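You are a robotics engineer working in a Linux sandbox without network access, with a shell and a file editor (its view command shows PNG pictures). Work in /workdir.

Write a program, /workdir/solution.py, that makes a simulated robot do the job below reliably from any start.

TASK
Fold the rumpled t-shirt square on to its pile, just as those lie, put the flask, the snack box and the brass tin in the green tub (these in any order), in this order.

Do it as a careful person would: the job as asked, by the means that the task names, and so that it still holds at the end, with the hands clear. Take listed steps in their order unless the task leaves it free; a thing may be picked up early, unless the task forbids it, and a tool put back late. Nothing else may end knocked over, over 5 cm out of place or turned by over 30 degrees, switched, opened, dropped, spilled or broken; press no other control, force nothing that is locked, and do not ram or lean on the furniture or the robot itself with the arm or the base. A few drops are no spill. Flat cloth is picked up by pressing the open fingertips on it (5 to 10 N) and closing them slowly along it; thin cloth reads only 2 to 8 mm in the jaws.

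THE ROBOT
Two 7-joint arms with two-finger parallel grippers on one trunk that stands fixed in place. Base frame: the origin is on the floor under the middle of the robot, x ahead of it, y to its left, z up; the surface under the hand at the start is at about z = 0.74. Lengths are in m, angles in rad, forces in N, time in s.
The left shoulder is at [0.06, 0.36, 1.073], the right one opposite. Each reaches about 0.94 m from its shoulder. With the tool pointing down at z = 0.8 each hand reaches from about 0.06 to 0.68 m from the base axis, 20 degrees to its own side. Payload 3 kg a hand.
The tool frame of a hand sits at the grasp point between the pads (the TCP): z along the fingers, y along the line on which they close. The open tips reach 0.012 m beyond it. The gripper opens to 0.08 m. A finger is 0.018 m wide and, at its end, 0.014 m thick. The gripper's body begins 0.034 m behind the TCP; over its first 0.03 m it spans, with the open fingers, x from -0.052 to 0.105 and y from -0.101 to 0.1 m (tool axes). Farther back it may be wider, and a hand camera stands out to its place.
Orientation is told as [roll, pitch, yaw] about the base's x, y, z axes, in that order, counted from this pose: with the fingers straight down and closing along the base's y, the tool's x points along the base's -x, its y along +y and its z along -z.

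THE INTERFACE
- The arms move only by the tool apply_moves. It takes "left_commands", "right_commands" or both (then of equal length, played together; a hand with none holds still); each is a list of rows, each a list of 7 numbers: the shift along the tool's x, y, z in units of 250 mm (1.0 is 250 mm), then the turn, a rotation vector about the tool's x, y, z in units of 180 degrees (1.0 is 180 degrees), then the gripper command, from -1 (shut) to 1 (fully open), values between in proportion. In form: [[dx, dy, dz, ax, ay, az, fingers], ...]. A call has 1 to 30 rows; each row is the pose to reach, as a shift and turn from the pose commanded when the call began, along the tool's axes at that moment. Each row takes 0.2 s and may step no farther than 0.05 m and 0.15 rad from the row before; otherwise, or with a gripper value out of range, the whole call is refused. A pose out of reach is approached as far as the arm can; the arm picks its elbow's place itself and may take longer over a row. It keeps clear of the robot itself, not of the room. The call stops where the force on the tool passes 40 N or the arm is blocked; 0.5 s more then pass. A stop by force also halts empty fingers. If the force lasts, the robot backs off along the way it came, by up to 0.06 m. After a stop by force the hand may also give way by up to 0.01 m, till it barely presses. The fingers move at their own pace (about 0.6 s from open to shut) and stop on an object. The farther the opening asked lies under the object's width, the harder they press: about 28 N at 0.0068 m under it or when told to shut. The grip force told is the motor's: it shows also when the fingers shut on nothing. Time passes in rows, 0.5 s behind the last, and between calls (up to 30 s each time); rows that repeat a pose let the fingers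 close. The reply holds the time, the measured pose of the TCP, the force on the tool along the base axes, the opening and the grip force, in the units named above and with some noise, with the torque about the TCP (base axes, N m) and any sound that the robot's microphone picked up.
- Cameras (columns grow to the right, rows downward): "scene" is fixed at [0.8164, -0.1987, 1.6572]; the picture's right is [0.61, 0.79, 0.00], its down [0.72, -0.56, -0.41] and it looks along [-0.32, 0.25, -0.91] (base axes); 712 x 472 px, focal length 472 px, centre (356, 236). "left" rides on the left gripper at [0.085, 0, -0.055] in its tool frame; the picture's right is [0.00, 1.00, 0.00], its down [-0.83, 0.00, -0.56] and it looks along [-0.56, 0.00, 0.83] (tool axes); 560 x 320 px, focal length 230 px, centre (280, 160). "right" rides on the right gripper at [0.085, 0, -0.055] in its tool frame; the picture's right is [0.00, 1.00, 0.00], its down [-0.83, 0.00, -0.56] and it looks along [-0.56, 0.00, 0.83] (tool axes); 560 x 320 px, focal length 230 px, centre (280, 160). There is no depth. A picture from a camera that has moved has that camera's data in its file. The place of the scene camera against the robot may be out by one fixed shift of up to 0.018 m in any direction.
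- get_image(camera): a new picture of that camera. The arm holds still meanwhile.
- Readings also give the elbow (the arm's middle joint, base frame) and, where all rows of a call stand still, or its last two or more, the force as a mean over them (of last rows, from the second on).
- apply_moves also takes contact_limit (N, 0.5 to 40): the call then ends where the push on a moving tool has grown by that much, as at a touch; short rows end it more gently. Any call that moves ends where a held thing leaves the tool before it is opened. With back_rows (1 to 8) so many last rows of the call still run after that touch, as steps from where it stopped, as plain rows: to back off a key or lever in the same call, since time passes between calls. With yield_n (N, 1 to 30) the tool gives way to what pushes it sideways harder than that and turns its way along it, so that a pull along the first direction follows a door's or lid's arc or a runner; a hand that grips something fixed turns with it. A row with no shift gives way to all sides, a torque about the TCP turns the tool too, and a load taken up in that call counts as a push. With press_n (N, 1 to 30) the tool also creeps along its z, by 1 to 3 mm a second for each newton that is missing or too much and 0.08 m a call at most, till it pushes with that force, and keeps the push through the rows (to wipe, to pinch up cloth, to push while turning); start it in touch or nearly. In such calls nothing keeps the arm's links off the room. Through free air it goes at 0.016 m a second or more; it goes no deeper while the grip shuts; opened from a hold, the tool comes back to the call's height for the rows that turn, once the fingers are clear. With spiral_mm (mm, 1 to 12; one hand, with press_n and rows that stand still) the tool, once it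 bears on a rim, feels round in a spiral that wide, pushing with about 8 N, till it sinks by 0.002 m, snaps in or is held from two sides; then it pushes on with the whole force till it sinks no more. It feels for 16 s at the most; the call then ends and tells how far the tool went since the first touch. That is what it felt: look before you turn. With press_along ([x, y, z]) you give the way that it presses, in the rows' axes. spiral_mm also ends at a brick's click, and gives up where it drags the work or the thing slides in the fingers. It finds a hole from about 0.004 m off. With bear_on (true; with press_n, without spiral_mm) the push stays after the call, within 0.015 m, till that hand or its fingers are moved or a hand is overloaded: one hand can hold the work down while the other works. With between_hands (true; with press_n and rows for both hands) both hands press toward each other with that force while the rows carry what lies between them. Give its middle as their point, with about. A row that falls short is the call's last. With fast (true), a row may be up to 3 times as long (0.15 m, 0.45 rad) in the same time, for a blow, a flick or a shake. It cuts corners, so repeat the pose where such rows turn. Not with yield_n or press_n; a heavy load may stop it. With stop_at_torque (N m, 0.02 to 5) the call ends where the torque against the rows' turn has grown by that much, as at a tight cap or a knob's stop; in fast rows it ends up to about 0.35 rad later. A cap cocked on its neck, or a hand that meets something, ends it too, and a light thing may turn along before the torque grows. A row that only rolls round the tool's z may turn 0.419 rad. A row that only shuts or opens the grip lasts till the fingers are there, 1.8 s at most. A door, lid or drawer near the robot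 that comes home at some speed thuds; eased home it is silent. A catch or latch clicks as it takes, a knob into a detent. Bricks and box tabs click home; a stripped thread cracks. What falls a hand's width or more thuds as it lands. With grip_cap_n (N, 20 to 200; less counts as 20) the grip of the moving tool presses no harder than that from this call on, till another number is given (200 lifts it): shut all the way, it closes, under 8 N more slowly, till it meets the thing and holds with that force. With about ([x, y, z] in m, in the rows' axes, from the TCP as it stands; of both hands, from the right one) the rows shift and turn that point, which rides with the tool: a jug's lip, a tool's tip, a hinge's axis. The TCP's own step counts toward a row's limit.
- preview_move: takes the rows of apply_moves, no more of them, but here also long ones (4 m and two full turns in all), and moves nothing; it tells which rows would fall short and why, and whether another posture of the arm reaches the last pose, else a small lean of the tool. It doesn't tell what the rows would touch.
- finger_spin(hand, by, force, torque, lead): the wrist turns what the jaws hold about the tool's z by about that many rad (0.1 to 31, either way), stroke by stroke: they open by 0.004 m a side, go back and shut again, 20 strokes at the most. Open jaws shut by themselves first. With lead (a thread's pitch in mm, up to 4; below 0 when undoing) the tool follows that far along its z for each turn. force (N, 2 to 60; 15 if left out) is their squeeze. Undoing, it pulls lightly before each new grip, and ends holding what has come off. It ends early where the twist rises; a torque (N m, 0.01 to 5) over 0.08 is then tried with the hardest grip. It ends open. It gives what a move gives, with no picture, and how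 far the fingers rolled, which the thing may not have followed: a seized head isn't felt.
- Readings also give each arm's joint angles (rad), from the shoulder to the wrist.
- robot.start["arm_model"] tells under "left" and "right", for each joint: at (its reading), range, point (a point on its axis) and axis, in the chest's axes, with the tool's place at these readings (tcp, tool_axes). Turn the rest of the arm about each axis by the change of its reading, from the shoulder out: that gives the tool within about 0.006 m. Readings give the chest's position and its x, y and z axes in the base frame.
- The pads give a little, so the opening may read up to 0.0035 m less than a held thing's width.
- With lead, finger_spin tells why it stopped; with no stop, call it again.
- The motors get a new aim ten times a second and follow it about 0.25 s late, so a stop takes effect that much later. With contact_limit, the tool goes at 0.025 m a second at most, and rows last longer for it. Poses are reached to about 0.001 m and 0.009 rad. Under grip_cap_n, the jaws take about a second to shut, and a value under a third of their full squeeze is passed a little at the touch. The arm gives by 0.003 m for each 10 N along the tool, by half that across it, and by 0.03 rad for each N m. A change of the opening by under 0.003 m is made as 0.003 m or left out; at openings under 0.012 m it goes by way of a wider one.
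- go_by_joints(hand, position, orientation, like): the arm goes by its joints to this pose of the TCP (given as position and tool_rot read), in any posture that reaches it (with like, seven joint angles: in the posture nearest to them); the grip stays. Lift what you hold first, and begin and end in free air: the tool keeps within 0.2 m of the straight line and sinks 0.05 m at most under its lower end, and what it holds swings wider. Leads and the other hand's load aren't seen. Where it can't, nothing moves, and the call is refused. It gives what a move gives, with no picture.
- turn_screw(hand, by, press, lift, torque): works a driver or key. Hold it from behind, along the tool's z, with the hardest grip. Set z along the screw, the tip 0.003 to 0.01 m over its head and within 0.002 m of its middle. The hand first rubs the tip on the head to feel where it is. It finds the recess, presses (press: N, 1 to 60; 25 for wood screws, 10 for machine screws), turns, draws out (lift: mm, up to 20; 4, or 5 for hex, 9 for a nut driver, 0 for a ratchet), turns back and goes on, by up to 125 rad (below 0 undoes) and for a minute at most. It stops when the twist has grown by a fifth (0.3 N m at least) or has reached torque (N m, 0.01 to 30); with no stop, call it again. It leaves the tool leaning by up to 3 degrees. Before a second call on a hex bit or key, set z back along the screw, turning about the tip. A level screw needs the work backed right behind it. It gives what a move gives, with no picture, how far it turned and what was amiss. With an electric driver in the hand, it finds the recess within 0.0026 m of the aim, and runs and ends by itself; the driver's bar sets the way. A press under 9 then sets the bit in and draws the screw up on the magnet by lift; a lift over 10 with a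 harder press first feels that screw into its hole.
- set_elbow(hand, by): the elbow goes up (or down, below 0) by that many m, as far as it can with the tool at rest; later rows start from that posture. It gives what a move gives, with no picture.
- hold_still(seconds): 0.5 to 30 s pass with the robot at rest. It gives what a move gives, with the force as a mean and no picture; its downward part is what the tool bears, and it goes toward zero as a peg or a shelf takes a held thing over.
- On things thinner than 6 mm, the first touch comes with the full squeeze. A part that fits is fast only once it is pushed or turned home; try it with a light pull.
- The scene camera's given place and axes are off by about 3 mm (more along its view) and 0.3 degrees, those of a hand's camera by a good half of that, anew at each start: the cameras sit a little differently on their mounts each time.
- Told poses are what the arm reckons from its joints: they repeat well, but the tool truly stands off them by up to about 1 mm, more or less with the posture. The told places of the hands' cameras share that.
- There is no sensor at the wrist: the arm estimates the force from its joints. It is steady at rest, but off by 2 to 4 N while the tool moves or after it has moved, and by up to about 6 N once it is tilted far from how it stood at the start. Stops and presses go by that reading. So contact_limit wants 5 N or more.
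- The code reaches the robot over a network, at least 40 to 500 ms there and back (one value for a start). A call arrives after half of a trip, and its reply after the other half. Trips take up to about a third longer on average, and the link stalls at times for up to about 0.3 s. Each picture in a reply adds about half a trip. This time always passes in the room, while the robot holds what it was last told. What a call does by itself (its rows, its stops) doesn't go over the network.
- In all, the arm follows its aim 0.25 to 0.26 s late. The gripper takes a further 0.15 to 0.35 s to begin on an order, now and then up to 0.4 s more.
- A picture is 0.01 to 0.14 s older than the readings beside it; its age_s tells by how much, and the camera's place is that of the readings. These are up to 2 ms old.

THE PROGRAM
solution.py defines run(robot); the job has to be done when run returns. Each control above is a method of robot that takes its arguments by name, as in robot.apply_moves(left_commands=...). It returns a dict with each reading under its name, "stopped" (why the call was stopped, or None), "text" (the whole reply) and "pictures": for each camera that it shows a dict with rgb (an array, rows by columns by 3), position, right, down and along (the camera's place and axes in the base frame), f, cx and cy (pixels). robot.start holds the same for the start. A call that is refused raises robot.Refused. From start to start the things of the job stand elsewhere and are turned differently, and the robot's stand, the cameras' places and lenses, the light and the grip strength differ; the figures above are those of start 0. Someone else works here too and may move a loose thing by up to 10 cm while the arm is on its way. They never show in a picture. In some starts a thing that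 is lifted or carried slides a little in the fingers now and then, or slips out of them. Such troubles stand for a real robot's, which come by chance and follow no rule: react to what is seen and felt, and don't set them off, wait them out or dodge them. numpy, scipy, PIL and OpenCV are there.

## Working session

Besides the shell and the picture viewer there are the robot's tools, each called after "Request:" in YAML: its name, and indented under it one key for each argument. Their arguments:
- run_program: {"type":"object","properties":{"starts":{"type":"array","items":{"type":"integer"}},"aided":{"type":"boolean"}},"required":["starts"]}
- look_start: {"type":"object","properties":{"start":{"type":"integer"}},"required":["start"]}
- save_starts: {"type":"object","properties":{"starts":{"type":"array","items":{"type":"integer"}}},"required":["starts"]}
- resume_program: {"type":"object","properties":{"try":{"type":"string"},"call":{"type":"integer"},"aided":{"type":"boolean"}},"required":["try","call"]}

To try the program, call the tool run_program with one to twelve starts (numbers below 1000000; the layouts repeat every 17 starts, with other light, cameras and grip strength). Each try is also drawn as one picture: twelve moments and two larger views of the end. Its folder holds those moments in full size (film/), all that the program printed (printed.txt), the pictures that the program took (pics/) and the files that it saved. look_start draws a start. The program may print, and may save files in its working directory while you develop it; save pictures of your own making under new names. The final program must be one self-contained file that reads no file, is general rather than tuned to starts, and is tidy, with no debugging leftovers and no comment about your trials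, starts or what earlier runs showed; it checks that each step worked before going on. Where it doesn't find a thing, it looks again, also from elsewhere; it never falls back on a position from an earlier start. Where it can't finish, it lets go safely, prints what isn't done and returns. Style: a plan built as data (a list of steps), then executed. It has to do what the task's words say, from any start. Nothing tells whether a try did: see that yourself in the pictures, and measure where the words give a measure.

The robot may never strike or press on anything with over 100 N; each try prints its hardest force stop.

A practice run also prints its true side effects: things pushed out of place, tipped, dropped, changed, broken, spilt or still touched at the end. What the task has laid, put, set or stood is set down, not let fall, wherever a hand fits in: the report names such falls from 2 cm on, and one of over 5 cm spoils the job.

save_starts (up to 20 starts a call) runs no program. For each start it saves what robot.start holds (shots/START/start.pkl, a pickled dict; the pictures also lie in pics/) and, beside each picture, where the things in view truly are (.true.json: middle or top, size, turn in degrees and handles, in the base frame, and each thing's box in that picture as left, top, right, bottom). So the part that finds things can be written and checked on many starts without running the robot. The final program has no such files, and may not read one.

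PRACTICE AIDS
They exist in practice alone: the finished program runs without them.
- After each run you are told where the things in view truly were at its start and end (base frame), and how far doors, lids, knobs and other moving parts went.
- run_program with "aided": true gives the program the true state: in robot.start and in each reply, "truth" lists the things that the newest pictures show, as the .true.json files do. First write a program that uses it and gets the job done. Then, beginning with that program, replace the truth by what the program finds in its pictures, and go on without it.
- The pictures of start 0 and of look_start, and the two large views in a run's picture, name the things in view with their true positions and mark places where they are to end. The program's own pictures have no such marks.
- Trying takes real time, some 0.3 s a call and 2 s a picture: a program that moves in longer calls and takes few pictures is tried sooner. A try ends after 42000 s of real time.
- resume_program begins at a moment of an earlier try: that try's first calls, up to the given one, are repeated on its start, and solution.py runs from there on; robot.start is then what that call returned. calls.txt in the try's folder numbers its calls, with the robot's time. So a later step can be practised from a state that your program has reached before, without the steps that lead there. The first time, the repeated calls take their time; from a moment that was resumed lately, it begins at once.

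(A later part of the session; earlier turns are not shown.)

```bash
cd /workdir && cat src/1_arms.py
```

```text
"""Fold a rumpled t-shirt on to its pile, then put a flask, a snack box and a tin in a tub."""
import itertools
from collections import namedtuple

import cv2
import numpy as np
from scipy import ndimage
from scipy.spatial.transform import Rotation

TABLE = 0.74
HANDS = ("left", "right")
SIDE = {"left": 1, "right": -1}
QUARTER = np.pi / 2
WIDE_OPEN = 0.08


class Trouble(Exception):
    """A step did not work out."""


def unit(angle):
    return np.array([np.cos(angle), np.sin(angle)])


def bearing(vector):
    return np.arctan2(vector[1], vector[0])


def wrap(angle, period=2 * np.pi):
    return (angle + period / 2) % period - period / 2


def length(vectors):
    return np.linalg.norm(vectors, axis=-1)


def spun(vectors, angle):
    return np.asarray(vectors) @ np.array([unit(angle), unit(angle + QUARTER)])


class Box(namedtuple("Box", "centre heading sides")):
    """A rectangle on the table. Its first side runs along the heading."""

    def gap(self, xy):
        """Distance of points from the rectangle, below zero inside it."""
        over = np.abs(spun(xy - self.centre, -self.heading)) - np.asarray(self.sides) / 2
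        return length(np.maximum(over, 0)) + np.minimum(over.max(axis=-1), 0)

    def rim(self, margin=0.0):
        """The corners and the middles of the sides, in order."""
        ring = np.array([[1, 1], [0, 1], [-1, 1], [-1, 0], [-1, -1], [0, -1], [1, -1], [1, 0]])
        return self.centre + spun(ring * (np.asarray(self.sides) / 2 + margin), self.heading)


# ---------------------------------------------------------------------------------------------
# Poses and kinematics. A "way" is [x, y, z, yaw, tilt x, tilt y, opening]: the tool points down,
# is turned by yaw and is then tipped so that the fingers point along the tilt vector.
# ---------------------------------------------------------------------------------------------

FINGERS_DOWN = np.diag([-1.0, 1.0, -1.0])
CAMERA_ON_TOOL = np.array([0.085, 0.0, -0.055])
HAND_CORNERS = np.array([[x, y, -0.034] for x in (-0.035, 0.035) for y in (-0.101, 0.101)]
                        + [[-0.052, 0, -0.034], [0.105, 0.02, -0.034], [0.105, -0.02, -0.034]])
HAND_BALLS = np.array([[0, y, -0.068, 0.04] for y in (-0.068, -0.034, 0, 0.034, 0.068)]
                      + [[0, y, -0.003, 0.015] for y in (-0.042, 0.042)]
                      + [[0.085, 0, -0.055, 0.028], [0, 0, -0.125, 0.05], [0, 0, -0.18, 0.052],
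                         [0, 0, -0.24, 0.052]])
LINK_RADII = [0.075, 0.08, 0.07, 0.065, 0.07, 0.075]
BALL_RADII = np.r_[HAND_BALLS[:, 3], LINK_RADII]


def way(xy, z, yaw=0.0, tilt=(0.0, 0.0), opening=WIDE_OPEN):
    return np.array([xy[0], xy[1], z, yaw, tilt[0], tilt[1], opening], float)


def axes_of(ways):
    """The tool's axes, as the columns of a matrix, for each way."""
    flat = np.reshape(ways, (-1, 7))
    zero = np.zeros(len(flat))
    tilt = Rotation.from_rotvec(np.c_[flat[:, 5], -flat[:, 4], zero])
    yaw = Rotation.from_rotvec(np.c_[zero, zero, flat[:, 3]])
    return ((tilt * yaw).as_matrix() @ FINGERS_DOWN).reshape(np.shape(ways)[:-1] + (3, 3))


def way_of(position, axes, like):
    """The way of a measured pose, with the opening of `like` and the yaw nearest to its yaw."""
    fingers = axes[:, 2]
    tilt = fingers[:2] * np.arccos(np.clip(-fingers[2], -1, 1)) / max(length(fingers[:2]), 1e-9)
    level = Rotation.from_rotvec([-tilt[1], tilt[0], 0]).as_matrix() @ axes
    yaw = like[3] + wrap(bearing(-level[:2, 0]) - like[3])
    return way(position, position[2], yaw, tilt, like[6])


def tip_drop(pose):
    """How far the lowest corner of the fingertips lies below the TCP."""
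    slope = np.abs(axes_of(pose)[..., 2, :])
    return 0.009 * slope[..., 0] + (pose[..., 6] / 2 + 0.014) * slope[..., 1] + 0.012 * slope[..., 2]


def subdivided(paths, step, turn):
    """Paths of equally many ways, filled in alike so that no step is too long. First ways go."""
    filled = {hand: [] for hand in paths}
    for k in range(1, next(iter(paths.values())).shape[-2]):
        gaps = {hand: path[..., k, :] - path[..., k - 1, :] for hand, path in paths.items()}
        need = max(max(length(gap[..., :3]).max() / step, length(gap[..., 3:6]).max() / turn)
                   for gap in gaps.values())
        count = max(1, int(np.ceil(need - 1e-6)))
        for hand, path in paths.items():
            for i in range(count):
                point = path[..., k, :] - gaps[hand] * (count - 1 - i) / count
                point[..., 6] = path[..., k, 6]
                filled[hand].append(point)
    return {hand: np.stack(points, axis=-2) for hand, points in filled.items()}


class Arm:
    """Kinematics of one arm, for many postures at once."""

    def __init__(self, model, chest):
        self.rest = np.array(model["at"])
        self.low, self.high = np.array(model["range"]).T
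        self.points = np.array(model["point"]) + chest
        self.axes = np.array(model["axis"])
        self.tcp = np.array(model["tcp"]) + chest
        self.tool = np.array(model["tool_axes"]).T
        self.shoulder = self.points[0]

    def forward(self, joints):
        """Joint points, joint axes, TCP and tool axes."""
        count = len(joints)
        spins = Rotation.from_rotvec(((joints - self.rest)[..., None] * self.axes).reshape(-1, 3))
        spins = spins.as_matrix().reshape(count, 7, 3, 3)
        turn, shift = np.tile(np.eye(3), (count, 1, 1)), np.zeros((count, 3))
        points, axes = np.empty((2, count, 7, 3))
        for k in range(7):
            points[:, k] = turn @ self.points[k] + shift
            axes[:, k] = turn @ self.axes[k]
            turn = turn @ spins[:, k]
            shift = points[:, k] - turn @ self.points[k]
        return points, axes, turn @ self.tcp + shift, turn @ self.tool

    def follow(self, joints, ways, rounds=2):
        """The postures that the least joint motion leads to, and what they miss the ways by."""
        goal = axes_of(ways)
        for done in range(rounds + 1):
            points, axes, tcp, tool = self.forward(joints)
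            twist = Rotation.from_matrix(goal @ tool.transpose(0, 2, 1)).as_rotvec()
            error = np.c_[ways[:, :3] - tcp, 0.3 * twist]
            if done == rounds:
                return joints, length(error)
            columns = np.concatenate([np.cross(axes, tcp[:, None] - points), 0.3 * axes], axis=2)
            square = columns.transpose(0, 2, 1) @ columns + 2e-5 * np.eye(6)
            change = (columns @ np.linalg.solve(square, error[..., None]))[..., 0]
            change /= np.maximum(1, np.abs(change).max(axis=1, keepdims=True) / 0.5)
            joints = np.clip(joints + change, self.low, self.high)

    def posture(self, ways, swivel):
        """Postures at the ways with the elbow up, and swung aside by `swivel`."""
        azimuth = np.arctan2(ways[:, 1] - self.shoulder[1], ways[:, 0] - self.shoulder[0])
        sense = np.sign(self.axes[0, 2])
        joints = np.tile([0.0, 0.15, 0.0, 2.05, 0.0, 0.95, 0.0], (len(ways), 1))
        joints[:, 0], joints[:, 2] = sense * azimuth - swivel, swivel
        joints[:, 6] = np.clip(sense * (azimuth - ways[:, 3]), self.low[6], self.high[6])
        return self.follow(joints, ways, rounds=8)[0]

    def balls(self, joints):
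        """Centres of the balls that stand for the arm, and the hand's lowest corners."""
        points, _, tcp, tool = self.forward(joints)
        shoulder, elbow, wrist = points[:, 0], points[:, 3], points[:, 5]
        links = [(shoulder + elbow) / 2] + [elbow + (wrist - elbow) * k / 4 for k in range(5)]
        hand = tcp[:, None] + HAND_BALLS[:, :3] @ tool.transpose(0, 2, 1)
        corners = tcp[:, None] + HAND_CORNERS @ tool.transpose(0, 2, 1)
        return np.concatenate([hand, np.stack(links, axis=1)], axis=1), corners

    def rehearse(self, joints, paths, obstacles, wall):
        """For each path: a cost of strain and of nearness to the room, and the balls' track."""
        strain, track = np.zeros(len(joints)), []
        for k in range(paths.shape[1]):
            before = joints
            joints, miss = self.follow(joints, paths[:, k])
            balls, corners = self.balls(joints)
            margin = np.minimum(joints - self.low, self.high - joints).min(axis=1)
            room = np.min([corners[..., 2].min(axis=1) - TABLE,
                           (balls[:, 8:, 2] - BALL_RADII[8:]).min(axis=1) - TABLE,
                           wall - (balls[..., 0] + BALL_RADII).max(axis=1)], axis=0)
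            for box, top in obstacles:
                aside = np.maximum(box.gap(balls[..., :2]), 0)
                gap = np.hypot(aside, np.maximum(balls[..., 2] - top, 0)) - BALL_RADII
                room = np.minimum(room, gap.min(axis=1))
            strain = np.maximum(strain, np.maximum(0, miss - 0.001) / 0.0005
                                + np.maximum(0, 0.25 - margin) / 0.03
                                + np.maximum(0, 0.95 - joints[:, 3]) / 0.05
                                + np.maximum(0, np.abs(joints - before).max(axis=1) - 0.45) / 0.1
                                + np.maximum(0, 0.008 - room) / 0.0008)
            track.append(balls)
        return strain, np.stack(track, axis=1)

    def reach_tilt(self, ways):
        """The tilt to add, away from the shoulder or toward it, that keeps the wrist in range."""
        flat = ways.reshape(-1, 7)
        out = flat[:, :2] - self.shoulder[:2]
        span = length(out)[:, None]
        out = out / span
        extra = np.linspace(-0.6, 1.2, 91)
        lean = (flat[:, 4:6] * out).sum(axis=1)[:, None] + extra
        wrist = np.hypot(span - 0.207 * np.sin(lean) - 0.088 * np.cos(lean),
                         flat[:, 2:3] - self.shoulder[2] + 0.207 * np.cos(lean) - 0.088 * np.sin(lean))
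        excess = np.maximum(0, wrist - 0.685) + np.maximum(0, 0.27 - wrist)
        best = extra[np.argmin(100 * excess + np.abs(extra), axis=1)]
        return (best[:, None] * out).reshape(ways.shape[:-1] + (2,))


# ---------------------------------------------------------------------------------------------
# The robot: moves that are rehearsed on the model first, and pictures.
# ---------------------------------------------------------------------------------------------

HOME = {"left": np.array([0.50, 0.34, 1.03]), "right": np.array([0.50, -0.34, 1.03])}
SWIVELS = (0.0, -0.7, 0.7)
TOO_COSTLY = 10.0

Option = namedtuple("Option", "legs cost")
Choice = namedtuple("Choice", "legs joints cost")


class Rig:
    """Moves the hands along ways. Between jobs each hand waits at its home."""

    def __init__(self, robot):
        self.robot = robot
        self.reading = robot.start
        chest = np.array(robot.start["chest position"])
        self.arms = {hand: Arm(robot.start["arm_model"][hand], chest) for hand in HANDS}
        self.aim = {hand: way((0, 0), 0, opening=self.width(hand)) for hand in HANDS}
        self.obstacles = {}
        self.wall = np.inf
        for hand in HANDS:
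            self.aim[hand] = self.measured(hand)

    def width(self, hand):
        return self.reading[hand + "_width"]

    def force(self, hand):
        return np.array(self.reading[hand + "_wrist_force"])

    def joints(self, hand):
        return np.array(self.reading[hand + "_joint angles"])

    def measured(self, hand):
        axes = Rotation.from_euler("xyz", self.reading[hand + "_tool_rot"]).as_matrix() @ FINGERS_DOWN
        return way_of(np.array(self.reading[hand + "_position"]), axes, self.aim[hand])

    def picture(self, camera):
        return self.robot.get_image(camera=camera)["pictures"][camera]

    def move(self, paths, step=0.045, **options):
        """Play the hands' ways together. Tells whether the moves ran to their end."""
        paths = {hand: np.vstack([self.aim[hand], path]) for hand, path in paths.items()}
        rows = subdivided(paths, step, 0.135)
        for first in range(0, len(next(iter(rows.values()))), 30):
            parts = {hand: ways[first:first + 30] for hand, ways in rows.items()}
            commands = {hand + "_commands": self.commands(hand, ways) for hand, ways in parts.items()}
            self.reading = self.robot.apply_moves(**commands, **options)
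            ended = bool(self.reading["stopped"])
            for hand, ways in parts.items():
                self.aim[hand] = ways[-1].copy()
                miss = self.measured(hand) - ways[-1]
                ended |= bool(length(miss[:3]) > 0.012 or length(miss[3:6]) > 0.1)
            if ended:
                for hand in parts:
                    self.aim[hand] = self.measured(hand)
                return False
        return True

    def commands(self, hand, ways):
        axes = axes_of(self.aim[hand])
        shifts = (ways[:, :3] - self.aim[hand][:3]) @ axes / 0.25
        turns = Rotation.from_matrix(axes.T @ axes_of(ways)).as_rotvec() / np.pi
        return np.c_[shifts, turns, np.clip(ways[:, 6] / 0.04 - 1, -1, 1)].tolist()

    def changed(self, hand, shift=(0, 0, 0), opening=None):
        """The hand's present way, shifted or with another opening."""
        pose = self.aim[hand].copy()
        pose[:3] += shift
        pose[6] = pose[6] if opening is None else opening
        return pose

    @staticmethod
    def homeward(hand, pose):
        """Ways that lead from a pose up and over to the hand's home."""
        up, home = pose.copy(), pose.copy()
        up[..., 2] = np.maximum(pose[..., 2], HOME[hand][2] - 0.06)
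        home[..., :3], home[..., 4:6] = HOME[hand], 0
        return np.stack([up, home], axis=-2)

    def raised(self, hand, pose):
        """As `homeward`, with the tilt that the arm needs up there."""
        ways = self.homeward(hand, pose)
        ways[..., 0, 4:6] += self.arms[hand].reach_tilt(ways[..., 0, :])
        return ways

    def go_home(self, hands=HANDS):
        away = [hand for hand in hands if length(self.aim[hand][:3] - HOME[hand]) > 0.01]
        if away and not self.move({hand: self.raised(hand, self.aim[hand]) for hand in away}):
            for hand in away:
                self.move({hand: self.raised(hand, self.aim[hand])})

    def choose(self, options, ignore=()):
        """Of each hand's options, the legs and first posture that strain least and keep clear."""
        obstacles = [shape for name, shape in self.obstacles.items() if name not in ignore]
        paths = {}
        for hand, listed in options.items():
            ways = np.array([np.vstack(option.legs) for option in listed])
            paths[hand] = np.concatenate([self.raised(hand, ways[:, 0])[:, ::-1], ways,
                                          self.raised(hand, ways[:, -1])], axis=1)
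        dense = subdivided(paths, 0.06, 0.3)
        ranked, tracks = {}, {}
        for hand in HANDS:
            arm = self.arms[hand]
            if hand not in options:
                ranked[hand] = [(None, None, 0.0)]
                tracks[hand] = arm.balls(arm.posture(way(HOME[hand], HOME[hand][2])[None], 0))[0][None]
                continue
            index, swivel = np.array(list(itertools.product(range(len(paths[hand])), SWIVELS))).T
            index = index.astype(int)
            joints = arm.posture(paths[hand][index, 0], swivel)
            cost, track = arm.rehearse(joints, dense[hand][index], obstacles, self.wall)
            cost += np.array([option.cost for option in options[hand]])[index] + 0.3 * np.abs(swivel)
            best = np.argsort(cost)[:14]
            ranked[hand] = [(options[hand][index[k]].legs, joints[k], cost[k]) for k in best]
            tracks[hand] = track[best]
        best = None
        for (i, left), (j, right) in itertools.product(*(enumerate(ranked[hand]) for hand in HANDS)):
            cost = left[2] + right[2]
            if best is None or cost < best.cost:
                gaps = length(tracks["left"][i][:, :, None] - tracks["right"][j][:, None])
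                cost += max(0, 0.04 - (gaps - BALL_RADII - BALL_RADII[:, None]).min()) / 0.004
            if best is None or cost < best.cost:
                picked = {hand: entry for hand, entry in zip(HANDS, (left, right)) if hand in options}
                best = Choice({hand: entry[0] for hand, entry in picked.items()},
                              {hand: entry[1] for hand, entry in picked.items()}, cost)
        return best

    def begin(self, choice):
        """Take up the chosen postures at home, and go to the first way of the first leg."""
        if choice.cost > TOO_COSTLY:
            raise Trouble("no safe way for the arms")
        self.go_home()
        paths = {}
        for hand, legs in choice.legs.items():
            up, home = self.raised(hand, legs[0][0])
            self.take_posture(hand, home, choice.joints[hand])
            paths[hand] = [up, legs[0][0]]
        if not self.move(paths):
            raise Trouble("an arm was stopped on its way")

    def take_posture(self, hand, home, joints):
        if np.abs(joints - self.joints(hand))[:6].max() < 0.15:
            self.move({hand: [np.r_[home[:6], self.aim[hand][6]]]})
            return
        try:
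            self.reading = self.robot.go_by_joints(hand=hand, position=home[:3].tolist(),
                                                   orientation=[0.0, 0.0, float(wrap(home[3]))],
                                                   like=joints.tolist())
        except self.robot.Refused as refusal:
            raise Trouble(f"the {hand} arm could not take up its posture") from refusal
        self.aim[hand] = np.r_[home[:6], self.aim[hand][6]]
        if length(self.measured(hand)[:3] - home[:3]) > 0.012:
            self.aim[hand] = self.measured(hand)
            raise Trouble(f"the {hand} arm was stopped on its way")

    def play(self, choice, leg, **options):
        return self.move({hand: legs[leg] for hand, legs in choice.legs.items()}, **options)

    def look_down(self, spots, height, hands=HANDS):
        """Pictures from straight above the spots, by the hand that gets there best."""
        choices = []
        for hand in hands:
            options = []
            for yaw in (0.0, -SIDE[hand] * np.pi):
                ways = np.array([way(xy, TABLE + height, yaw, -0.43 * unit(yaw)) for xy in spots])
                ways[:, :3] -= axes_of(ways) @ CAMERA_ON_TOOL
                options.append(Option([pose[None] for pose in ways], abs(yaw - self.aim[hand][3]) / 6))
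            choices.append(self.choose({hand: options}))
        choice = min(choices, key=lambda option: option.cost)
        hand, = choice.legs
        self.begin(choice)
        pictures = [self.picture(hand)]
        for leg in range(1, len(spots)):
            self.play(choice, leg)
            pictures.append(self.picture(hand))
        return pictures
```

```bash
cd /workdir && cat src/2_sight.py src/3_shirt.py
```

```text
# ---------------------------------------------------------------------------------------------
# Finding the table and the rigid things.
# ---------------------------------------------------------------------------------------------

COLOURS = {"yellow": (27, 60, 0.48), "green": (95, 160, 0.3), "red": (-12, 21, 0.52),
           "blue": (211, 240, 0.47), "table": (172, 228, 0.1)}
ROWS_ABOVE_FINGERS = 210
TABLE_SIZE = np.array([0.72, 1.40])

# patch: length and width of the coloured top; coloured: how far down the colour reaches
Kind = namedtuple("Kind", "colour patch coloured sides height")
KINDS = {"tub": Kind("green", (0.20, 0.17), 0.05, (0.20, 0.17), 0.05),
         "flask": Kind("blue", (0.034, 0.034), 0.02, (0.05, 0.05), 0.135),
         "snack box": Kind("red", (0.088, 0.053), 0.0, (0.088, 0.053), 0.036),
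         "brass tin": Kind("yellow", (0.048, 0.047), 0.04, (0.054, 0.054), 0.044),
         "pile": Kind("yellow", (0.216, 0.178), 0.03, (0.229, 0.189), 0.042)}


def colour_mask(picture, colour):
    low, high, saturation = COLOURS[colour]
    smooth = cv2.GaussianBlur(np.ascontiguousarray(picture["rgb"]), (0, 0), 0.7)
    hsv = cv2.cvtColor(smooth, cv2.COLOR_RGB2HSV_FULL)
    hue = (hsv[..., 0] * (360 / 256) - low) % 360
    return (hue <= high - low) & (hsv[..., 1] > 255 * saturation) & (hsv[..., 2] > 14)


def on_plane(picture, pixels, z):
    """Where the pixels' rays meet a level plane."""
    across = (pixels[:, :1] + 0.5 - picture["cx"]) / picture["f"]
    below = (pixels[:, 1:] + 0.5 - picture["cy"]) / picture["f"]
    rays = across * picture["right"] + below * picture["down"] + np.array(picture["along"])
    eye = np.array(picture["position"])
    return eye[:2] + rays[:, :2] * (z - eye[2]) / np.minimum(rays[:, 2:], -1e-3)


def in_picture(picture, xy, z):
    """Column and row at which the points show."""
    rays = np.concatenate([xy, np.full(xy.shape[:-1] + (1,), z)], axis=-1) - picture["position"]
    scale = picture["f"] / np.maximum(rays @ picture["along"], 1e-3)
    return (picture["cx"] - 0.5 + scale * (rays @ picture["right"]),
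            picture["cy"] - 0.5 + scale * (rays @ picture["down"]))


def whole_blobs(picture, colour, rows=ROWS_ABOVE_FINGERS):
    """Outlines of the patches of a colour that the picture's edges do not cut."""
    mask = colour_mask(picture, colour)[:rows].astype(np.uint8)
    mask = cv2.morphologyEx(mask, cv2.MORPH_OPEN, np.ones((3, 3), np.uint8))
    mask = cv2.morphologyEx(mask, cv2.MORPH_CLOSE, np.ones((3, 3), np.uint8))
    outlines = cv2.findContours(mask, cv2.RETR_EXTERNAL, cv2.CHAIN_APPROX_NONE)[0]
    return [outline[:, 0] for outline in outlines if len(outline) > 16 and outline.min() > 0
            and (outline[:, 0].max(axis=0) < np.array(mask.shape[::-1]) - 1).all()]


def top_face(picture, outline, top, depth):
    """The least rectangle round the top of an upright thing whose outline includes its sides."""
    eye = np.array(picture["position"])
    angles = np.arange(720) * np.pi / 360
    reach = ((on_plane(picture, outline, top) - eye[:2]) @ unit(angles)).max(axis=0)
    reach = np.where(reach > 0, reach, reach * (1 + depth / (eye[2] - top))).reshape(4, -1)
    sides = reach[:2] + reach[2:]
    k = np.argmin(sides.prod(axis=0))
    shift = (reach[:2, k] - reach[2:, k]) / 2
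    centre = eye[:2] + shift[0] * unit(angles[k]) + shift[1] * unit(angles[k] + QUARTER)
    heading = angles[k] + QUARTER * (sides[1, k] > sides[0, k])
    return Box(centre, wrap(heading, np.pi), np.sort(sides[:, k])[::-1])


def find_thing(pictures, name, floor=TABLE, rows=ROWS_ABOVE_FINGERS):
    """The best match for a rigid thing in the pictures, or None."""
    kind, matches = KINDS[name], []
    top = floor + kind.height
    for picture in pictures:
        eye = np.array(picture["position"])
        for outline in whole_blobs(picture, kind.colour, rows):
            box = top_face(picture, outline, top, kind.coloured)
            error = np.abs(box.sides / kind.patch - 1).max()
            slant = length(box.centre - eye[:2]) / (eye[2] - top)
            if name == "pile":
                area = cv2.contourArea(on_plane(picture, outline, top).astype(np.float32))
                error += 3 * max(0, 0.92 - area / box.sides.prod())
            if error < (0.2 if name == "pile" else 0.45) and slant < 1.5:
                matches.append((error + 0.3 * slant, len(matches), box._replace(sides=kind.sides)))
    return min(matches)[2] if matches else None


class Map:
    """The table as seen from straight above, put together from pictures."""

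    def __init__(self, pictures, low, high, cell, z=TABLE + 0.003):
        self.low, self.cell = np.array(low, float), cell
        self.shape = tuple(np.round((np.array(high) - low) / cell).astype(int))
        self.points = self.low + cell * np.stack(np.indices(self.shape), axis=-1)
        self.seen = np.zeros(self.shape, bool)
        self.views = []
        nearest = np.full(self.shape, np.inf)
        for picture in pictures:
            u, v = in_picture(picture, self.points, z)
            distance = length(self.points - picture["position"][:2])
            better = (distance < nearest) & (v > 0) & (v < ROWS_ABOVE_FINGERS) \
                & (u > 0) & (u < picture["rgb"].shape[1] - 1)
            nearest[better] = distance[better]
            self.seen |= better
            self.views.append((picture, u.astype(np.float32), v.astype(np.float32), better))

    def layer(self, values_of):
        layer = np.zeros(self.shape, np.float32)
        for picture, u, v, where in self.views:
            layer[where] = cv2.remap(values_of(picture).astype(np.float32), u, v, cv2.INTER_LINEAR)[where]
        return layer

    def coloured(self, colour):
        return self.layer(lambda picture: colour_mask(picture, colour)) > 0.5

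    def cells(self, xy):
        return (np.asarray(xy) - self.low) / self.cell

    def sample(self, layer, xy):
        return ndimage.map_coordinates(layer.astype(np.float32), self.cells(xy).T, order=1)

    def filled(self, polygon):
        image = np.zeros(self.shape, np.uint8)
        if len(polygon) > 2:
            corners = np.round(16 * self.cells(polygon)[:, ::-1]).astype(np.int32)
            cv2.fillPoly(image, [corners], 1, shift=4)
        return image.view(bool)


def find_table(pictures):
    """The table's low and high corner, from its near and left edges."""
    plan = Map(pictures, (0.1, -1.2), (0.8, 0.8), 0.005, TABLE)
    top = ndimage.binary_opening(plan.coloured("table"), iterations=3)
    labels, count = ndimage.label(top)
    if not count:
        return None
    top = labels == np.argmax(np.bincount(labels[top]))
    near = np.percentile(top.argmax(axis=0)[top.any(axis=0)], 30)
    left = top.shape[1] - 1 - np.percentile(top[:, ::-1].argmax(axis=1)[top.any(axis=1)], 40)
    near, left = plan.low + plan.cell * np.array([near, left])
    return np.array([near, left - TABLE_SIZE[1]]), np.array([near + TABLE_SIZE[0], left])


# ---------------------------------------------------------------------------------------------
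# Seeing the shirt. Its pattern is given as (across, down) from the middle of the neck's edge.
# ---------------------------------------------------------------------------------------------

HALF_PATTERN = np.array([[0.048, -0.01], [0.13, 0.028], [0.25, 0.085], [0.197, 0.175],
                         [0.157, 0.16], [0.156, 0.41]])
PATTERN = np.vstack([[[0, 0]], HALF_PATTERN, HALF_PATTERN[::-1] * [-1, 1]])
PATTERN_MIDDLE = np.array([0.0, 0.19])
SLEEVE, HEM = HALF_PATTERN[2], HALF_PATTERN[5]
FRONT_SEAM = np.c_[0.058 * np.sin(np.linspace(-1.25, 1.25, 31)),
                   0.076 * np.cos(np.linspace(-1.25, 1.25, 31)) ** 0.9 - 0.022]


def cut(polygon, normal, offset):
    """The part of a polygon on the side of a line that the normal points away from."""
    beyond = polygon @ normal - offset
    kept = []
    for k in range(len(polygon)):
        if (beyond[k - 1] <= 0) != (beyond[k] <= 0):
            kept.append(polygon[k] + (polygon[k - 1] - polygon[k]) * beyond[k] / (beyond[k] - beyond[k - 1]))
        if beyond[k] <= 0:
            kept.append(polygon[k])
    return np.array(kept).reshape(-1, 2)


class Lie:
    """The pattern laid on the table, with at most one straight crease."""

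    def __init__(self, values):
        self.values = np.array(values, float)
        self.middle, self.heading = self.values[:2], self.values[2]
        self.normal = unit(self.values[3])
        self.offset = self.values[4] + self.normal @ self.middle
        self.axes = np.array([unit(self.heading - QUARTER), unit(self.heading)])
        self.match = 0.0

    def spread(self, points):
        """Where points of the pattern would lie without the crease."""
        return self.middle + (np.asarray(points) - PATTERN_MIDDLE) @ self.axes

    def beyond(self, xy):
        return xy @ self.normal - self.offset

    def place(self, points):
        xy = self.spread(points)
        return xy - 2 * np.maximum(0, self.beyond(xy))[..., None] * self.normal

    def layers(self, plan):
        outline = self.spread(PATTERN)
        flap = cut(outline, -self.normal, -self.offset)
        flap = flap - 2 * self.beyond(flap)[:, None] * self.normal
        return plan.filled(cut(outline, self.normal, self.offset)), plan.filled(flap)

    def compare(self, plan, cloth):
        body, flap = self.layers(plan)
        both = body | flap
        self.match = np.count_nonzero(both & cloth) / max(1, np.count_nonzero(both | cloth))
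        return self


class Sight:
    """What the cameras show of the shirt."""

    def __init__(self, pictures, low, high, leave_out, z=TABLE + 0.003):
        self.fine, self.coarse = (Map(pictures, low, high, cell, z) for cell in (0.002, 0.004))
        self.cloth, self.coarse_cloth = (self.largest(plan, leave_out) for plan in (self.fine, self.coarse))
        self.points = self.fine.points[self.cloth]
        self.area = len(self.points) * self.fine.cell ** 2
        self.whole = not (ndimage.binary_dilation(self.cloth, iterations=2) & ~self.fine.seen).any()

    @staticmethod
    def largest(plan, leave_out):
        cloth = plan.coloured("yellow")
        for polygon in leave_out:
            cloth &= ~plan.filled(polygon)
        labels, count = ndimage.label(ndimage.binary_closing(ndimage.binary_opening(cloth)))
        if not count:
            return labels > 0
        return ndimage.binary_fill_holes(labels == np.argmax(np.bincount(labels[labels > 0])))

    def outline(self):
        found = cv2.findContours(self.cloth.astype(np.uint8), cv2.RETR_EXTERNAL, cv2.CHAIN_APPROX_NONE)[0]
        return self.fine.low + self.fine.cell * max(found, key=len)[:, 0, ::-1]

    def creases(self):
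        """The longest straight stretches of the hull, as (direction of the normal, a point)."""
        hull = cv2.convexHull(self.outline().astype(np.float32))
        hull = cv2.approxPolyDP(hull, 0.012, True)[:, 0].astype(float)
        lines = []
        for start, end in zip(hull, np.roll(hull, -1, axis=0)):
            normal = bearing(end - start) + QUARTER
            normal += np.pi * (unit(normal) @ (start - hull.mean(axis=0)) < 0)
            lines.append((length(end - start), normal, (start + end) / 2))
        return [line[1:] for line in sorted(lines, key=lambda line: -line[0])[:4]]

    def guesses(self, normal, point):
        """For each heading, the place where the pattern best fits the cloth and its mirror image."""
        count, cell = 128, 0.008
        origin = (self.points.mean(axis=0) + point) / 2 - count * cell / 2
        grid = origin + cell * np.stack(np.indices((count, count)), axis=-1).reshape(-1, 2)
        mirrored = grid - 2 * np.maximum(0, (grid - point) @ unit(normal))[:, None] * unit(normal)
        target = np.fft.rfft2(self.fine.sample(self.cloth, mirrored).reshape(count, count))
        for heading in np.arange(48) * np.pi / 24:
            outline = Lie([0, 0, heading, 0, 0]).spread(PATTERN) / cell + count // 2
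            stamp = cv2.fillPoly(np.zeros((count, count), np.uint8), [np.int32(np.round(outline[:, ::-1]))], 1)
            overlap = np.fft.irfft2(target * np.conj(np.fft.rfft2(np.fft.ifftshift(stamp))))
            middle = origin + cell * np.argwhere(overlap > overlap.max() - 4).mean(axis=0)
            yield Lie([*middle, heading, normal, (point - middle) @ unit(normal)])

    def refined(self, lie, free, sizes):
        """Pattern search on the first `free` values."""
        scale = np.array([1, 1, 4, 4, 1.0])
        for size in sizes:
            for _ in range(12):
                before = lie
                for k, sign in itertools.product(range(free), (1, -1)):
                    values = lie.values + sign * size * scale * np.eye(5)[k]
                    values[4] -= (values[:2] - lie.middle) @ lie.normal
                    trial = Lie(values).compare(self.coarse, self.coarse_cloth)
                    lie = trial if trial.match > lie.match else lie
                if lie is before:
                    break
        return lie

    def best_of(self, guesses, keep, free):
        guesses = [lie.compare(self.coarse, self.coarse_cloth) for lie in guesses]
        guesses = sorted(guesses, key=lambda lie: -lie.match)[:keep]
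        rough = sorted((self.refined(lie, free, (0.016, 0.008)) for lie in guesses), key=lambda lie: -lie.match)
        return max((self.refined(lie, free, (0.004, 0.002, 0.001)) for lie in rough[:5]),
                   key=lambda lie: lie.match)

    def fit(self):
        """The best flat lie and the best lie with one crease."""
        middle = self.points.mean(axis=0)
        flat = self.best_of([Lie([*middle, heading, 0, 1]) for heading in np.arange(24) * np.pi / 12], 4, 3)
        creased = [lie for crease in self.creases() for lie in self.guesses(*crease)]
        return flat, self.best_of(creased, 48, 5)

    def foothold(self, target, closing, along=0.044, across=0.016):
        """The point nearest to the target at which both fingertips stand on the cloth."""
        corners = np.array([[1, 1], [1, -1], [-1, -1], [-1, 1]]) * [along / 2, across / 2]
        corners = corners @ np.array([unit(closing), unit(closing + QUARTER)]) / self.fine.cell
        kernel = cv2.fillPoly(np.zeros((41, 41), np.uint8), [np.int32(np.round(corners[:, ::-1] + 20))], 1)
        room = self.fine.points[cv2.erode(self.cloth.astype(np.uint8), kernel) > 0]
        if not len(room):
            raise Trouble("no cloth to pinch")
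        return room[np.argmin(length(room - target))]

    def tips(self):
        """Corners that stick out of the outline, most prominent first, with their directions."""
        outline = self.outline()
        hull = cv2.convexHull(outline.astype(np.float32))[:, 0].astype(float)
        rated = []
        for point in hull:
            around = self.points[length(self.points - point) < 0.07]
            rated.append((len(around), point, bearing(point - around.mean(axis=0))))
        tips = []
        for _, point, direction in sorted(rated, key=lambda entry: entry[0]):
            if all(length(point - other) > 0.05 for other, _ in tips):
                tips.append((point, direction))
        return tips


def find_collar(picture, neck, heading, z, search=0.016):
    """Look for the deep seam of the collar's front: its contrast, and the neck's place by it."""
    rgb = picture["rgb"].astype(np.float32)
    shade = np.log(cv2.GaussianBlur(rgb[..., 0] + rgb[..., 1], (0, 0), 0.6) + 1)
    shade[~colour_mask(picture, "yellow")] = np.nan
    normals = spun(np.gradient(FRONT_SEAM, axis=0), QUARTER)
    normals *= 0.0045 / length(normals)[:, None]
    offsets = np.arange(-search, search + 1e-6, 0.0015)
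    necks = neck + np.array(list(itertools.product(offsets, offsets)))
    best = (0.0, neck)
    for turn, stretch in itertools.product(np.linspace(-0.2, 0.2, 5), (0.85, 0.93, 1.0)):
        lines = np.stack([FRONT_SEAM, FRONT_SEAM + normals, FRONT_SEAM - normals]) * [stretch, 1]
        u, v = in_picture(picture, necks[:, None, None] + spun(lines, heading + turn - QUARTER), z)
        values = ndimage.map_coordinates(shade, [v, u], order=1, cval=np.nan)
        contrast = np.nan_to_num(np.minimum(values[:, 1], values[:, 2]) - values[:, 0], nan=-0.03)
        score = np.clip(contrast, -0.03, 0.1).mean(axis=1)
        if score.max() > best[0]:
            best = (score.max(), necks[score.argmax()])
    return best
```

```bash
cd /workdir && cat src/4_things.py; cat dev/hook.py dev/fake.py dev/data.py dev/e_survey.py dev/fitview.py dev/top.py dev/cat.py
```

```text
# ---------------------------------------------------------------------------------------------
# Handling the rigid things.
# ---------------------------------------------------------------------------------------------

# height: of the TCP over the thing's foot; width: between the pads; opening: on the way in
Grasp = namedtuple("Grasp", "height width opening")
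GRASPS = {"tub": Grasp(0.028, 0.004, 0.04), "flask": Grasp(0.108, 0.05, 0.08),
          "snack box": Grasp(0.023, 0.053, 0.08), "brass tin": Grasp(0.028, 0.054, 0.08)}
TUB_FLOOR = TABLE + 0.005
PLACES_IN_TUB = {"snack box": (-0.033, 0.024), "brass tin": (0.03, -0.042), "flask": (0.05, 0.035)}
SURVEY = {"right": [(x, -0.5) for x in (0.38, 0.52, 0.66, 0.80)],
          "left": [(x, 0.08) for x in (0.38, 0.52, 0.66, 0.80)]}
STRIP_X = 0.475
STRIP_Y = 0.045
PILE_Y = -0.285


def usable_yaws(hand, yaw, period):
    """The yaws, alike but for whole periods, that the hand's wrist can take at its home."""
    yaws = yaw + period * np.arange(-24, 25)
    return yaws[(-SIDE[hand] * yaws > -1.9) & (-SIDE[hand] * yaws < 3.5)]


class Bench:
    """The table with the rigid things on it."""

    def __init__(self, rig):
        self.rig = rig
        self.low = self.high = None
        self.things, self.homes, self.floors, self.reserved = {}, {}, {}, {}

    def note(self, name, box, floor=TABLE):
        self.things[name], self.floors[name] = box, floor
        self.rig.obstacles[name] = (box, floor + KINDS[name].height)

    def survey(self):
        pictures = []
        for shift in (0.0, 0.12, -0.12):
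            for hand, spots in SURVEY.items():
                pictures += self.rig.look_down(np.array(spots) + [-abs(shift) / 3, shift], 0.5, [hand])
            table = find_table(pictures)
            found = {name: find_thing(pictures, name) for name in KINDS}
            missing = [name for name, box in found.items() if box is None] + ["table"] * (table is None)
            if not missing:
                break
        else:
            raise Trouble("could not find: " + ", ".join(missing))
        self.low, self.high = table
        self.rig.wall = self.high[0] + 0.02
        for name, box in found.items():
            self.note(name, box)
        self.homes["pile"] = self.see("pile")
        return pictures

    def see(self, name):
        """Look at a thing from right above; if it is not there, all round that place."""
        floor, last = self.floors[name], self.things[name].centre
        height = floor - TABLE + KINDS[name].height + (0.36 if name in ("tub", "pile") else 0.28)
        for _ in range(3):
            box = find_thing(self.rig.look_down([self.in_view(last)], height), name, floor)
            if box is None:
                ring = last + np.array([[-0.14, 0], [0, 0], [0.14, 0]])
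                box = find_thing(self.rig.look_down([self.in_view(xy) for xy in ring], 0.5), name, floor)
            if box is None:
                pictures = [picture for hand, spots in SURVEY.items()
                            for picture in self.rig.look_down(spots, 0.5, [hand])]
                box = find_thing(pictures, name, floor)
            if box is None:
                raise Trouble(f"the {name} is not to be seen")
            self.note(name, box, floor)
            if length(box.centre - last) < 0.03:
                break
            last = box.centre
        return box

    def in_view(self, xy):
        """The nearest point to xy that a camera gets above."""
        shoulder = self.rig.arms["left" if xy[1] > 0 else "right"].shoulder[:2]
        span = length(xy - shoulder)
        return shoulder + (xy - shoulder) * np.clip(span, 0.34, 0.8) / span

    def pile_stand(self):
        """Where both hands reach the pile."""
        return np.array([np.clip(self.homes["pile"].centre[0], 0.5, self.low[0] + 0.135)
                         if self.low[0] > 0.365 else 0.5, PILE_Y])

    def busy_areas(self):
        """Where the shirt is worked on, and where the pile is slid along."""
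        far = max(0.88, self.low[0] + 0.53)
        work = Box(np.array([(self.low[0] + far) / 2, 0.0]), 0.0, (far - self.low[0], 0.6))
        start, end = self.homes["pile"].centre, self.pile_stand()
        lane = Box((start + end) / 2 + 0.04 * unit(bearing(start - end)), bearing(start - end),
                   (length(start - end) + 0.29, 0.29))
        return [work, lane]

    def room_at(self, name, heading, centres, areas):
        """How much room a thing would have at each of the centres."""
        rims = centres[:, None] + Box(np.zeros(2), heading, KINDS[name].sides).rim()
        areas = areas + [box for other, box in self.reserved.items() if other != name]
        room = np.min([area.gap(rims).min(axis=1) for area in areas], axis=0, initial=1.0)
        room -= 0.05 * (name == "flask")
        for other, (box, _) in self.rig.obstacles.items():
            if other != name and other not in self.reserved:
                spare = 0.07 if "flask" in (name, other) else 0.035
                room = np.minimum(room, box.gap(rims).min(axis=1) - spare)
        return room

    def reach(self, hand, xy):
        span = length(xy - self.rig.arms[hand].shoulder[:2])
        return (span > 0.33) & (span < 0.765)

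    def free_spots(self, name, areas, both_hands=False):
        """Places on the table for a thing, the best first."""
        axes = [np.arange(low, high, 0.015) for low, high in zip(self.low, self.high)]
        centres = np.array(list(itertools.product(*axes)))
        spots = []
        for heading in (0.0, QUARTER) if name == "tub" else (self.things[name].heading,):
            half = np.abs(spun(np.array(KINDS[name].sides) / 2, heading))
            inset = half - 0.015 if name == "tub" else np.full(2, 0.05)
            fits = ((centres > self.low + inset) & (centres < self.high - inset - [0.05, 0])).all(axis=1)
            reaches = [self.reach(hand, centres) for hand in HANDS]
            fits &= np.all(reaches, axis=0) if both_hands else np.any(reaches, axis=0)
            room = self.room_at(name, heading, centres, areas)
            cost = 0.03 * length(centres - self.things[name].centre) - np.minimum(room, 0.05)
            spots += [(cost[k], Box(centres[k], heading, KINDS[name].sides))
                      for k in np.flatnonzero(fits & (room > -0.03))]
        kept = []
        for _, box in sorted(spots, key=lambda spot: spot[0]):
            if len(kept) < 8 and all(length(box.centre - other.centre) > 0.06 for other in kept):
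                kept.append(box)
        return kept

    def holds(self, name, hand):
        """Ways of gripping a thing: the place of the TCP from its middle, and the yaw."""
        box = self.things[name]
        if name == "tub":
            walls = [(box.heading + k * QUARTER, box.sides[k % 2] / 2 - 0.004) for k in range(4)]
            return [(out * unit(angle), yaw, 5 * (out - 0.08)) for angle, out in walls
                    for yaw in usable_yaws(hand, angle + QUARTER, np.pi)]
        period = np.pi if name == "snack box" else np.pi / 6
        return [(np.zeros(2), yaw, 0.0) for yaw in usable_yaws(hand, box.heading, period)]

    def carry_heights(self, name, line):
        """How high the thing's foot has to be along a line, to pass over what is in the way."""
        radius = length(KINDS[name].sides) / 2 + 0.025
        heights = np.full(len(line), TABLE + 0.025)
        for other, (box, top) in self.rig.obstacles.items():
            if other != name:
                heights = np.maximum(heights, np.where(box.gap(line) < radius, top + 0.025, 0))
        return ndimage.maximum_filter1d(heights, 3, mode="nearest")

    def plan_carry(self, name, goal, floor, turn_period):
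        """The best way of taking a thing to a goal; the goal's heading counts up to the period."""
        box, grasp = self.things[name], GRASPS[name]
        share = np.linspace(0, 1, 2 + int(length(goal.centre - box.centre) / 0.04))
        line = box.centre + share[:, None] * (goal.centre - box.centre)
        heights = self.carry_heights(name, line) + grasp.height
        low, set_down = self.floors[name] + grasp.height, floor + grasp.height
        in_tub = floor != TABLE
        leans = (0.0, 0.15, -0.15) if in_tub and name != "flask" else (0.0, 0.25, -0.2, 0.55, 0.8)
        hover = max(0.08, KINDS[name].height - grasp.height + 0.07)
        choices = []
        for hand in HANDS:
            shoulder = self.rig.arms[hand].shoulder[:2]
            if max(length(xy - shoulder) for xy in (box.centre, goal.centre)) > 0.97:
                continue
            options = []
            for (offset, yaw, cost), lean in itertools.product(self.holds(name, hand), leans):
                if name == "tub" or name == "snack box":
                    turns = wrap(goal.heading - box.heading, turn_period) + turn_period * np.arange(-2, 3)
                else:
                    turns = wrap(goal.heading - yaw, turn_period) + turn_period * np.arange(-2, 3)
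                for turn in turns[np.abs(turns) < 2.4]:
                    path = np.array([way(xy + spun(offset, part * turn), z, yaw + part * turn,
                                         -lean * unit(yaw + part * turn), 0.0)
                                     for xy, z, part in zip(line, heights, share)])
                    take, put = path[0].copy(), path[-1].copy()
                    take[[2, 6]], put[2] = (low, grasp.opening), set_down
                    over, near, off = take.copy(), put.copy(), put.copy()
                    over[:3] -= hover * axes_of(take)[:, 2]
                    off[:3] -= hover * axes_of(put)[:, 2]
                    near[2] += 0.025
                    off[6] = grasp.width + 0.014
                    options.append(Option([over[None], take[None], np.vstack([path, near]), put[None], off[None]],
                                          cost + 3 * abs(lean) + 0.3 * abs(turn)))
            choices.append(self.rig.choose({hand: options}, (name, "tub") if in_tub else (name,)))
        return min(choices, key=lambda choice: choice.cost, default=Choice({}, {}, np.inf))

    def aim_again(self, name, hand, legs):
        """From right over a small thing, look once more and mend the legs. False if it has moved."""
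        floor, planned = self.floors[name], self.things[name]
        box = find_thing([self.rig.picture(hand)], name, floor)
        if box is None:
            return False
        self.note(name, box, floor)
        turn = wrap(box.heading - planned.heading, np.pi) * (name == "snack box")
        if length(box.centre - planned.centre) > 0.015 or abs(turn) > 0.2:
            return False
        for pose in (legs[0][0], legs[1][0], legs[2][0]):
            pose[:2] += box.centre - planned.centre
            pose[3] += turn
        return self.rig.move({hand: legs[0]})

    def carry(self, name, choice, goal, floor):
        """Take a thing up and set it down. Tells whether it stayed in the hand all the way."""
        rig, grasp = self.rig, GRASPS[name]
        (hand, legs), = choice.legs.items()
        rig.begin(choice)
        if name != "tub" and not self.aim_again(name, hand, legs):
            return False
        held = rig.play(choice, 1, contact_limit=10)
        if held:
            rig.move({hand: [rig.changed(hand, opening=0.0)]}, grip_cap_n=20 if name == "snack box" else 200)
            held = abs(rig.width(hand) - grasp.width) < (0.0033 if name == "tub" else 0.007)
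        if not held:
            rig.move({hand: [rig.changed(hand, opening=grasp.opening), legs[0][0]]}, grip_cap_n=200)
            return False
        arrived = rig.play(choice, 2, step=0.03)
        if not arrived:
            here = rig.aim[hand][:2] - legs[1][0][:2] + self.things[name].centre
            goal, floor = goal._replace(centre=here), TABLE
        if rig.width(hand) > grasp.width / 3:
            rig.move({hand: [rig.changed(hand, (0, 0, floor + grasp.height - 0.002 - rig.aim[hand][2]))]},
                     contact_limit=6)
        else:
            arrived = False
        opened = rig.changed(hand, opening=legs[4][0][6])
        rig.move({hand: [opened]})
        rig.move({hand: [np.r_[opened[:3] + legs[4][0][:3] - legs[3][0][:3], opened[3:]]]}, grip_cap_n=200)
        self.note(name, goal, floor)
        return arrived

    def bring(self, name, goals_of, floor=TABLE, turn_period=QUARTER, tolerance=0.03):
        """Bring a thing to the first of its goals that can be reached, and see that it is there."""
        self.see(name)
        for _ in range(6):
            plans = ((goal, floor, self.plan_carry(name, goal, floor, turn_period)) for goal in goals_of())
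            relays = ((goal, TABLE, self.plan_carry(name, goal, TABLE, QUARTER))
                      for goal in self.free_spots(name, [], both_hands=True))
            plan = next((plan for plan in itertools.chain(plans, relays) if plan[2].cost < TOO_COSTLY / 2), None)
            if plan is None:
                raise Trouble(f"no safe way to carry the {name}")
            goal, onto, choice = plan
            final = any(length(goal.centre - other.centre) < 0.002 for other in goals_of())
            self.carry(name, choice, goal, onto)
            if length(self.see(name).centre - goal.centre) < tolerance and final:
                return
        raise Trouble(f"the {name} did not get to its place")

    def clear_room(self):
        """Set the tub and the small things aside, out of the way of the shirt and the pile."""
        areas = self.busy_areas()
        tub = self.homes["tub"] = self.see("tub")
        self.reserved = dict(self.things)
        del self.reserved["pile"]
        self.reserved = {name: box._replace(sides=(0, 0), centre=self.low - 1) for name, box in self.reserved.items()}
        spots = self.free_spots("tub", areas)
        self.reserved = {"tub's spot": spots[0]._replace(sides=np.add(tub.sides, 0.08))} if spots else {}
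        areas_with_tub = areas + [tub._replace(sides=np.add(tub.sides, 0.06))]
        for name in ("flask", "snack box", "brass tin"):
            box = self.things[name]
            if self.room_at(name, box.heading, box.centre[None], areas_with_tub)[0] < 0.01:
                self.bring(name, lambda: self.free_spots(name, areas_with_tub))
        self.reserved = {}
        self.homes["tub"] = self.see("tub")
        self.bring("tub", lambda: self.free_spots("tub", areas), turn_period=np.pi)

    def put_tub_back(self):
        self.bring("tub", lambda: [self.homes["tub"]], turn_period=2 * np.pi, tolerance=0.012)

    def put_in_tub(self, name):
        tub = self.see("tub")
        goal = Box(tub.centre + spun(PLACES_IN_TUB[name], tub.heading), tub.heading + QUARTER, KINDS[name].sides)
        self.bring(name, lambda: [goal], TUB_FLOOR, QUARTER if name == "flask" else np.pi)


# ======================= development only =======================
import pickle as _pickle, time as _time, os as _os
def LOG(*a):
    with open('log.txt','a') as f: print(*a,file=f)
class Proxy:
    def __init__(s,robot):
        s.r=robot; s.start=robot.start; s.Refused=robot.Refused; s.n=0; s.calls=0; s.t0=_time.time(); s.truth={t['name']:t for t in robot.start.get('truth') or []}
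    def __getattr__(s,name):
        def call(**kw):
            import sys
            fr=sys._getframe(1); names=[]
            while fr and len(names)<4:
                n=fr.f_code.co_name
                if n not in('move','play','picture','run','<dictcomp>','<listcomp>','<module>'): names.append(n)
                fr=fr.f_back
            s.calls+=1
            try: r=getattr(s.r,name)(**kw)
            except s.Refused as e: LOG(s.calls,'REFUSED',name,names,e); s.calls-=1; raise
            for t in r.get('truth') or []: s.truth[t['name']]=t
            if name=='get_image':
                s.n+=1; c=kw['camera']; _pickle.dump((r['pictures'][c],list(s.truth.values())),open(f'p{s.n:03d}.pkl','wb')); LOG(s.calls,f'PIC p{s.n:03d}',c,'<'.join(names[:3])); return r
            ex=[l[:150] for l in r['text'].split('\n') if not l.startswith(('left_','right_','chest','time:')) and 'joints allow' not in l and l.strip()]
            hs=[h for h in HANDS if h+'_commands' in kw or kw.get('hand')==h]
            LOG(s.calls,f"t={r['time']:.1f}/{_time.time()-s.t0:.0f}",'<'.join(names[:2]),'J' if name=='go_by_joints' else len(kw.get('left_commands') or kw.get('right_commands') or []),*[f"|{h[0]} {' '.join('%.3f'%v for v in r[h+'_position'])} F{' '.join('%.0f'%v for v in r[h+'_wrist_force'][:2])} {r[h+'_wrist_force'][2]:.1f} w{r[h+'_width']*1000:.1f}" for h in hs],*(['!!',ex] if ex or r['stopped'] else []))
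            _pickle.dump({k:v for k,v in r.items() if k not in('pictures','text')},open('readings.pk','ab'))
            return r
        return call
def variant():
    for k in range(100):
        try: _os.close(_os.open(f'/tmp/var/{k}',_os.O_CREAT|_os.O_EXCL)); LOG('VARIANT',k); open(f'VARIANT_{k}','w'); return k
        except FileExistsError: pass
_begin=Rig.begin
def _logged_begin(self,choice):
    LOG('  choice %.1f'%choice.cost,{h:np.round(l[0][0][3:6],2).tolist() for h,l in choice.legs.items()}); _begin(self,choice)
Rig.begin=_logged_begin
import pickle,numpy as np,sys
sys.path.insert(0,'/workdir/dev')
from sol import *
class Fake:
    class Refused(Exception): pass
    def __init__(s,n=0): s.start=pickle.load(open(f'/workdir/shots/{n}/start.pkl','rb'))
import pickle,cv2,numpy as np,glob
PILE={0:(.641,-.655),6:(.491,-.705),15:(.491,-.755)}
def proj(p,q):
    P=np.array(q)-p['position']; d=P@p['along']; return p['cx']+p['f']*(P@p['right'])/d,p['cy']+p['f']*(P@p['down'])/d
def survey(s):
    d=glob.glob(f'/workdir/runs/01[12]_start{s}')[0]
    L=[pickle.load(open(f'{d}/p00{k}.pkl','rb')) for k in(1,2,3,4)]
    T={t['name']:t for t in L[-1][1]}
    if 'folded yellow t-shirt' not in T: T['folded yellow t-shirt']={'centre':[*PILE[s],.771],'yaw':-89}
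    return [l[0] for l in L],T
def run(robot):
    robot=Proxy(robot); rig=Rig(robot)
    rig.look_down([(.42,-.55),(.74,-.5)],.5,['right'])
    rig.look_down([(.42,.1),(.74,.1)],.5,['left'])
    rig.go_home()
import pickle,glob,time,sys
from sol import *
def draw(s,lies,tag,x0,x1,y0,y1):
    im=np.stack([s.fine.layer(lambda p:p['rgb'][...,k]) for k in(2,1,0)],-1).astype(np.uint8)
    for lie,col in lies:
        for m in lie.layers(s.fine): cv2.drawContours(im,cv2.findContours(m.astype(np.uint8),cv2.RETR_EXTERNAL,cv2.CHAIN_APPROX_NONE)[0],-1,col)
    for k,(p,d) in enumerate(s.tips()[:2]): cv2.circle(im,tuple(int(v) for v in s.fine.cells(p)[::-1]),4-2*k,(255,255,255))
    im=im[::-1,::-1].copy(); cv2.putText(im,tag,(2,im.shape[0]-4),0,.38,(255,255,255)); return im
def sheet(ims,cols,out):
    while len(ims)%cols: ims.append(ims[0]*0)
    cv2.imwrite(out,np.vstack([np.hstack(ims[i:i+cols]) for i in range(0,len(ims),cols)]))
if __name__=='__main__':
    ims=[]
    for f in sorted(glob.glob('../runs/007_start*/p0[34]_laid*.pkl'))+['../runs/005_start90/p04_laid_right.pkl','../runs/011_start5/p001.pkl']:
        p,T=pickle.load(open(f,'rb')); t=time.time()
        s=Sight([p],(.2,-.44),(.86,.16),[]); a,b=s.fit()
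        print(f,'%.3f %.3f area %.3f %.1fs'%(a.match,b.match,s.area,time.time()-t))
        ims.append(draw(s,[(b,(0,0,255))]+([(a,(0,255,0))] if a.match>.8 else []),'%.2f %.2f'%(a.match,b.match),0,0,0,0))
    sheet(ims,5,'../view/a.png')
import sys,pickle,cv2,numpy as np
sys.path.insert(0,'/workdir/dev')
from ortho import ortho
# top.py out x0 x1 y0 y1 res cols z files
out=sys.argv[1]; x0,x1,y0,y1,res=map(float,sys.argv[2:7]); cols=int(sys.argv[7]); z=float(sys.argv[8]); ims=[]
for f in sys.argv[9:]:
    p,t=pickle.load(open(f,'rb')); im=ortho(p,x0,x1,y0,y1,res,z)[:,:,::-1].copy()
    for x in np.arange(np.ceil(x0/.05)*.05,x1,.05):
        r=int((x1-x)/res); cv2.line(im,(0,r),(6,r),(255,255,255)); cv2.putText(im,f'{x:.2f}',(8,r+4),0,.33,(255,255,255))
    for y in np.arange(np.ceil(y0/.05)*.05,y1,.05):
        c=int((y1-y)/res); cv2.line(im,(c,0),(c,6),(255,255,255)); cv2.putText(im,f'{y:.2f}',(c-14,16),0,.33,(255,255,255))
    for s in t or []:
        if s['name']=='yellow t-shirt':
            for q in s['own_corners']+[s['neck']]: cv2.circle(im,(int((y1-q[1])/res),int((x1-q[0])/res)),2,(0,0,255),-1)
    cv2.putText(im,f.replace('runs/','')[:-4],(40,im.shape[0]-6),0,.4,(0,0,255)); ims.append(im)
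while len(ims)%cols: ims.append(ims[0]*0)
cv2.imwrite(out,np.vstack([np.hstack(ims[i:i+cols]) for i in range(0,len(ims),cols)]))
import sys,cv2,numpy as np
# cat.py out scale cols files...
out,sc,cols=sys.argv[1],float(sys.argv[2]),int(sys.argv[3])
ims=[cv2.imread(f) for f in sys.argv[4:]]
ims=[cv2.resize(i,None,fx=sc,fy=sc,interpolation=cv2.INTER_CUBIC if sc>1 else cv2.INTER_AREA) for i in ims]
H=max(i.shape[0] for i in ims);W=max(i.shape[1] for i in ims)
rows=(len(ims)+cols-1)//cols
o=np.zeros((rows*H,cols*W,3),np.uint8)
for k,i in enumerate(ims):
    o[k//cols*H:k//cols*H+i.shape[0],k%cols*W:k%cols*W+i.shape[1]]=i
    cv2.putText(o,sys.argv[4+k].split('/')[-1][:-4],(k%cols*W+4,k//cols*H+14),0,.45,(0,0,255),1)
cv2.imwrite(out,o)
```

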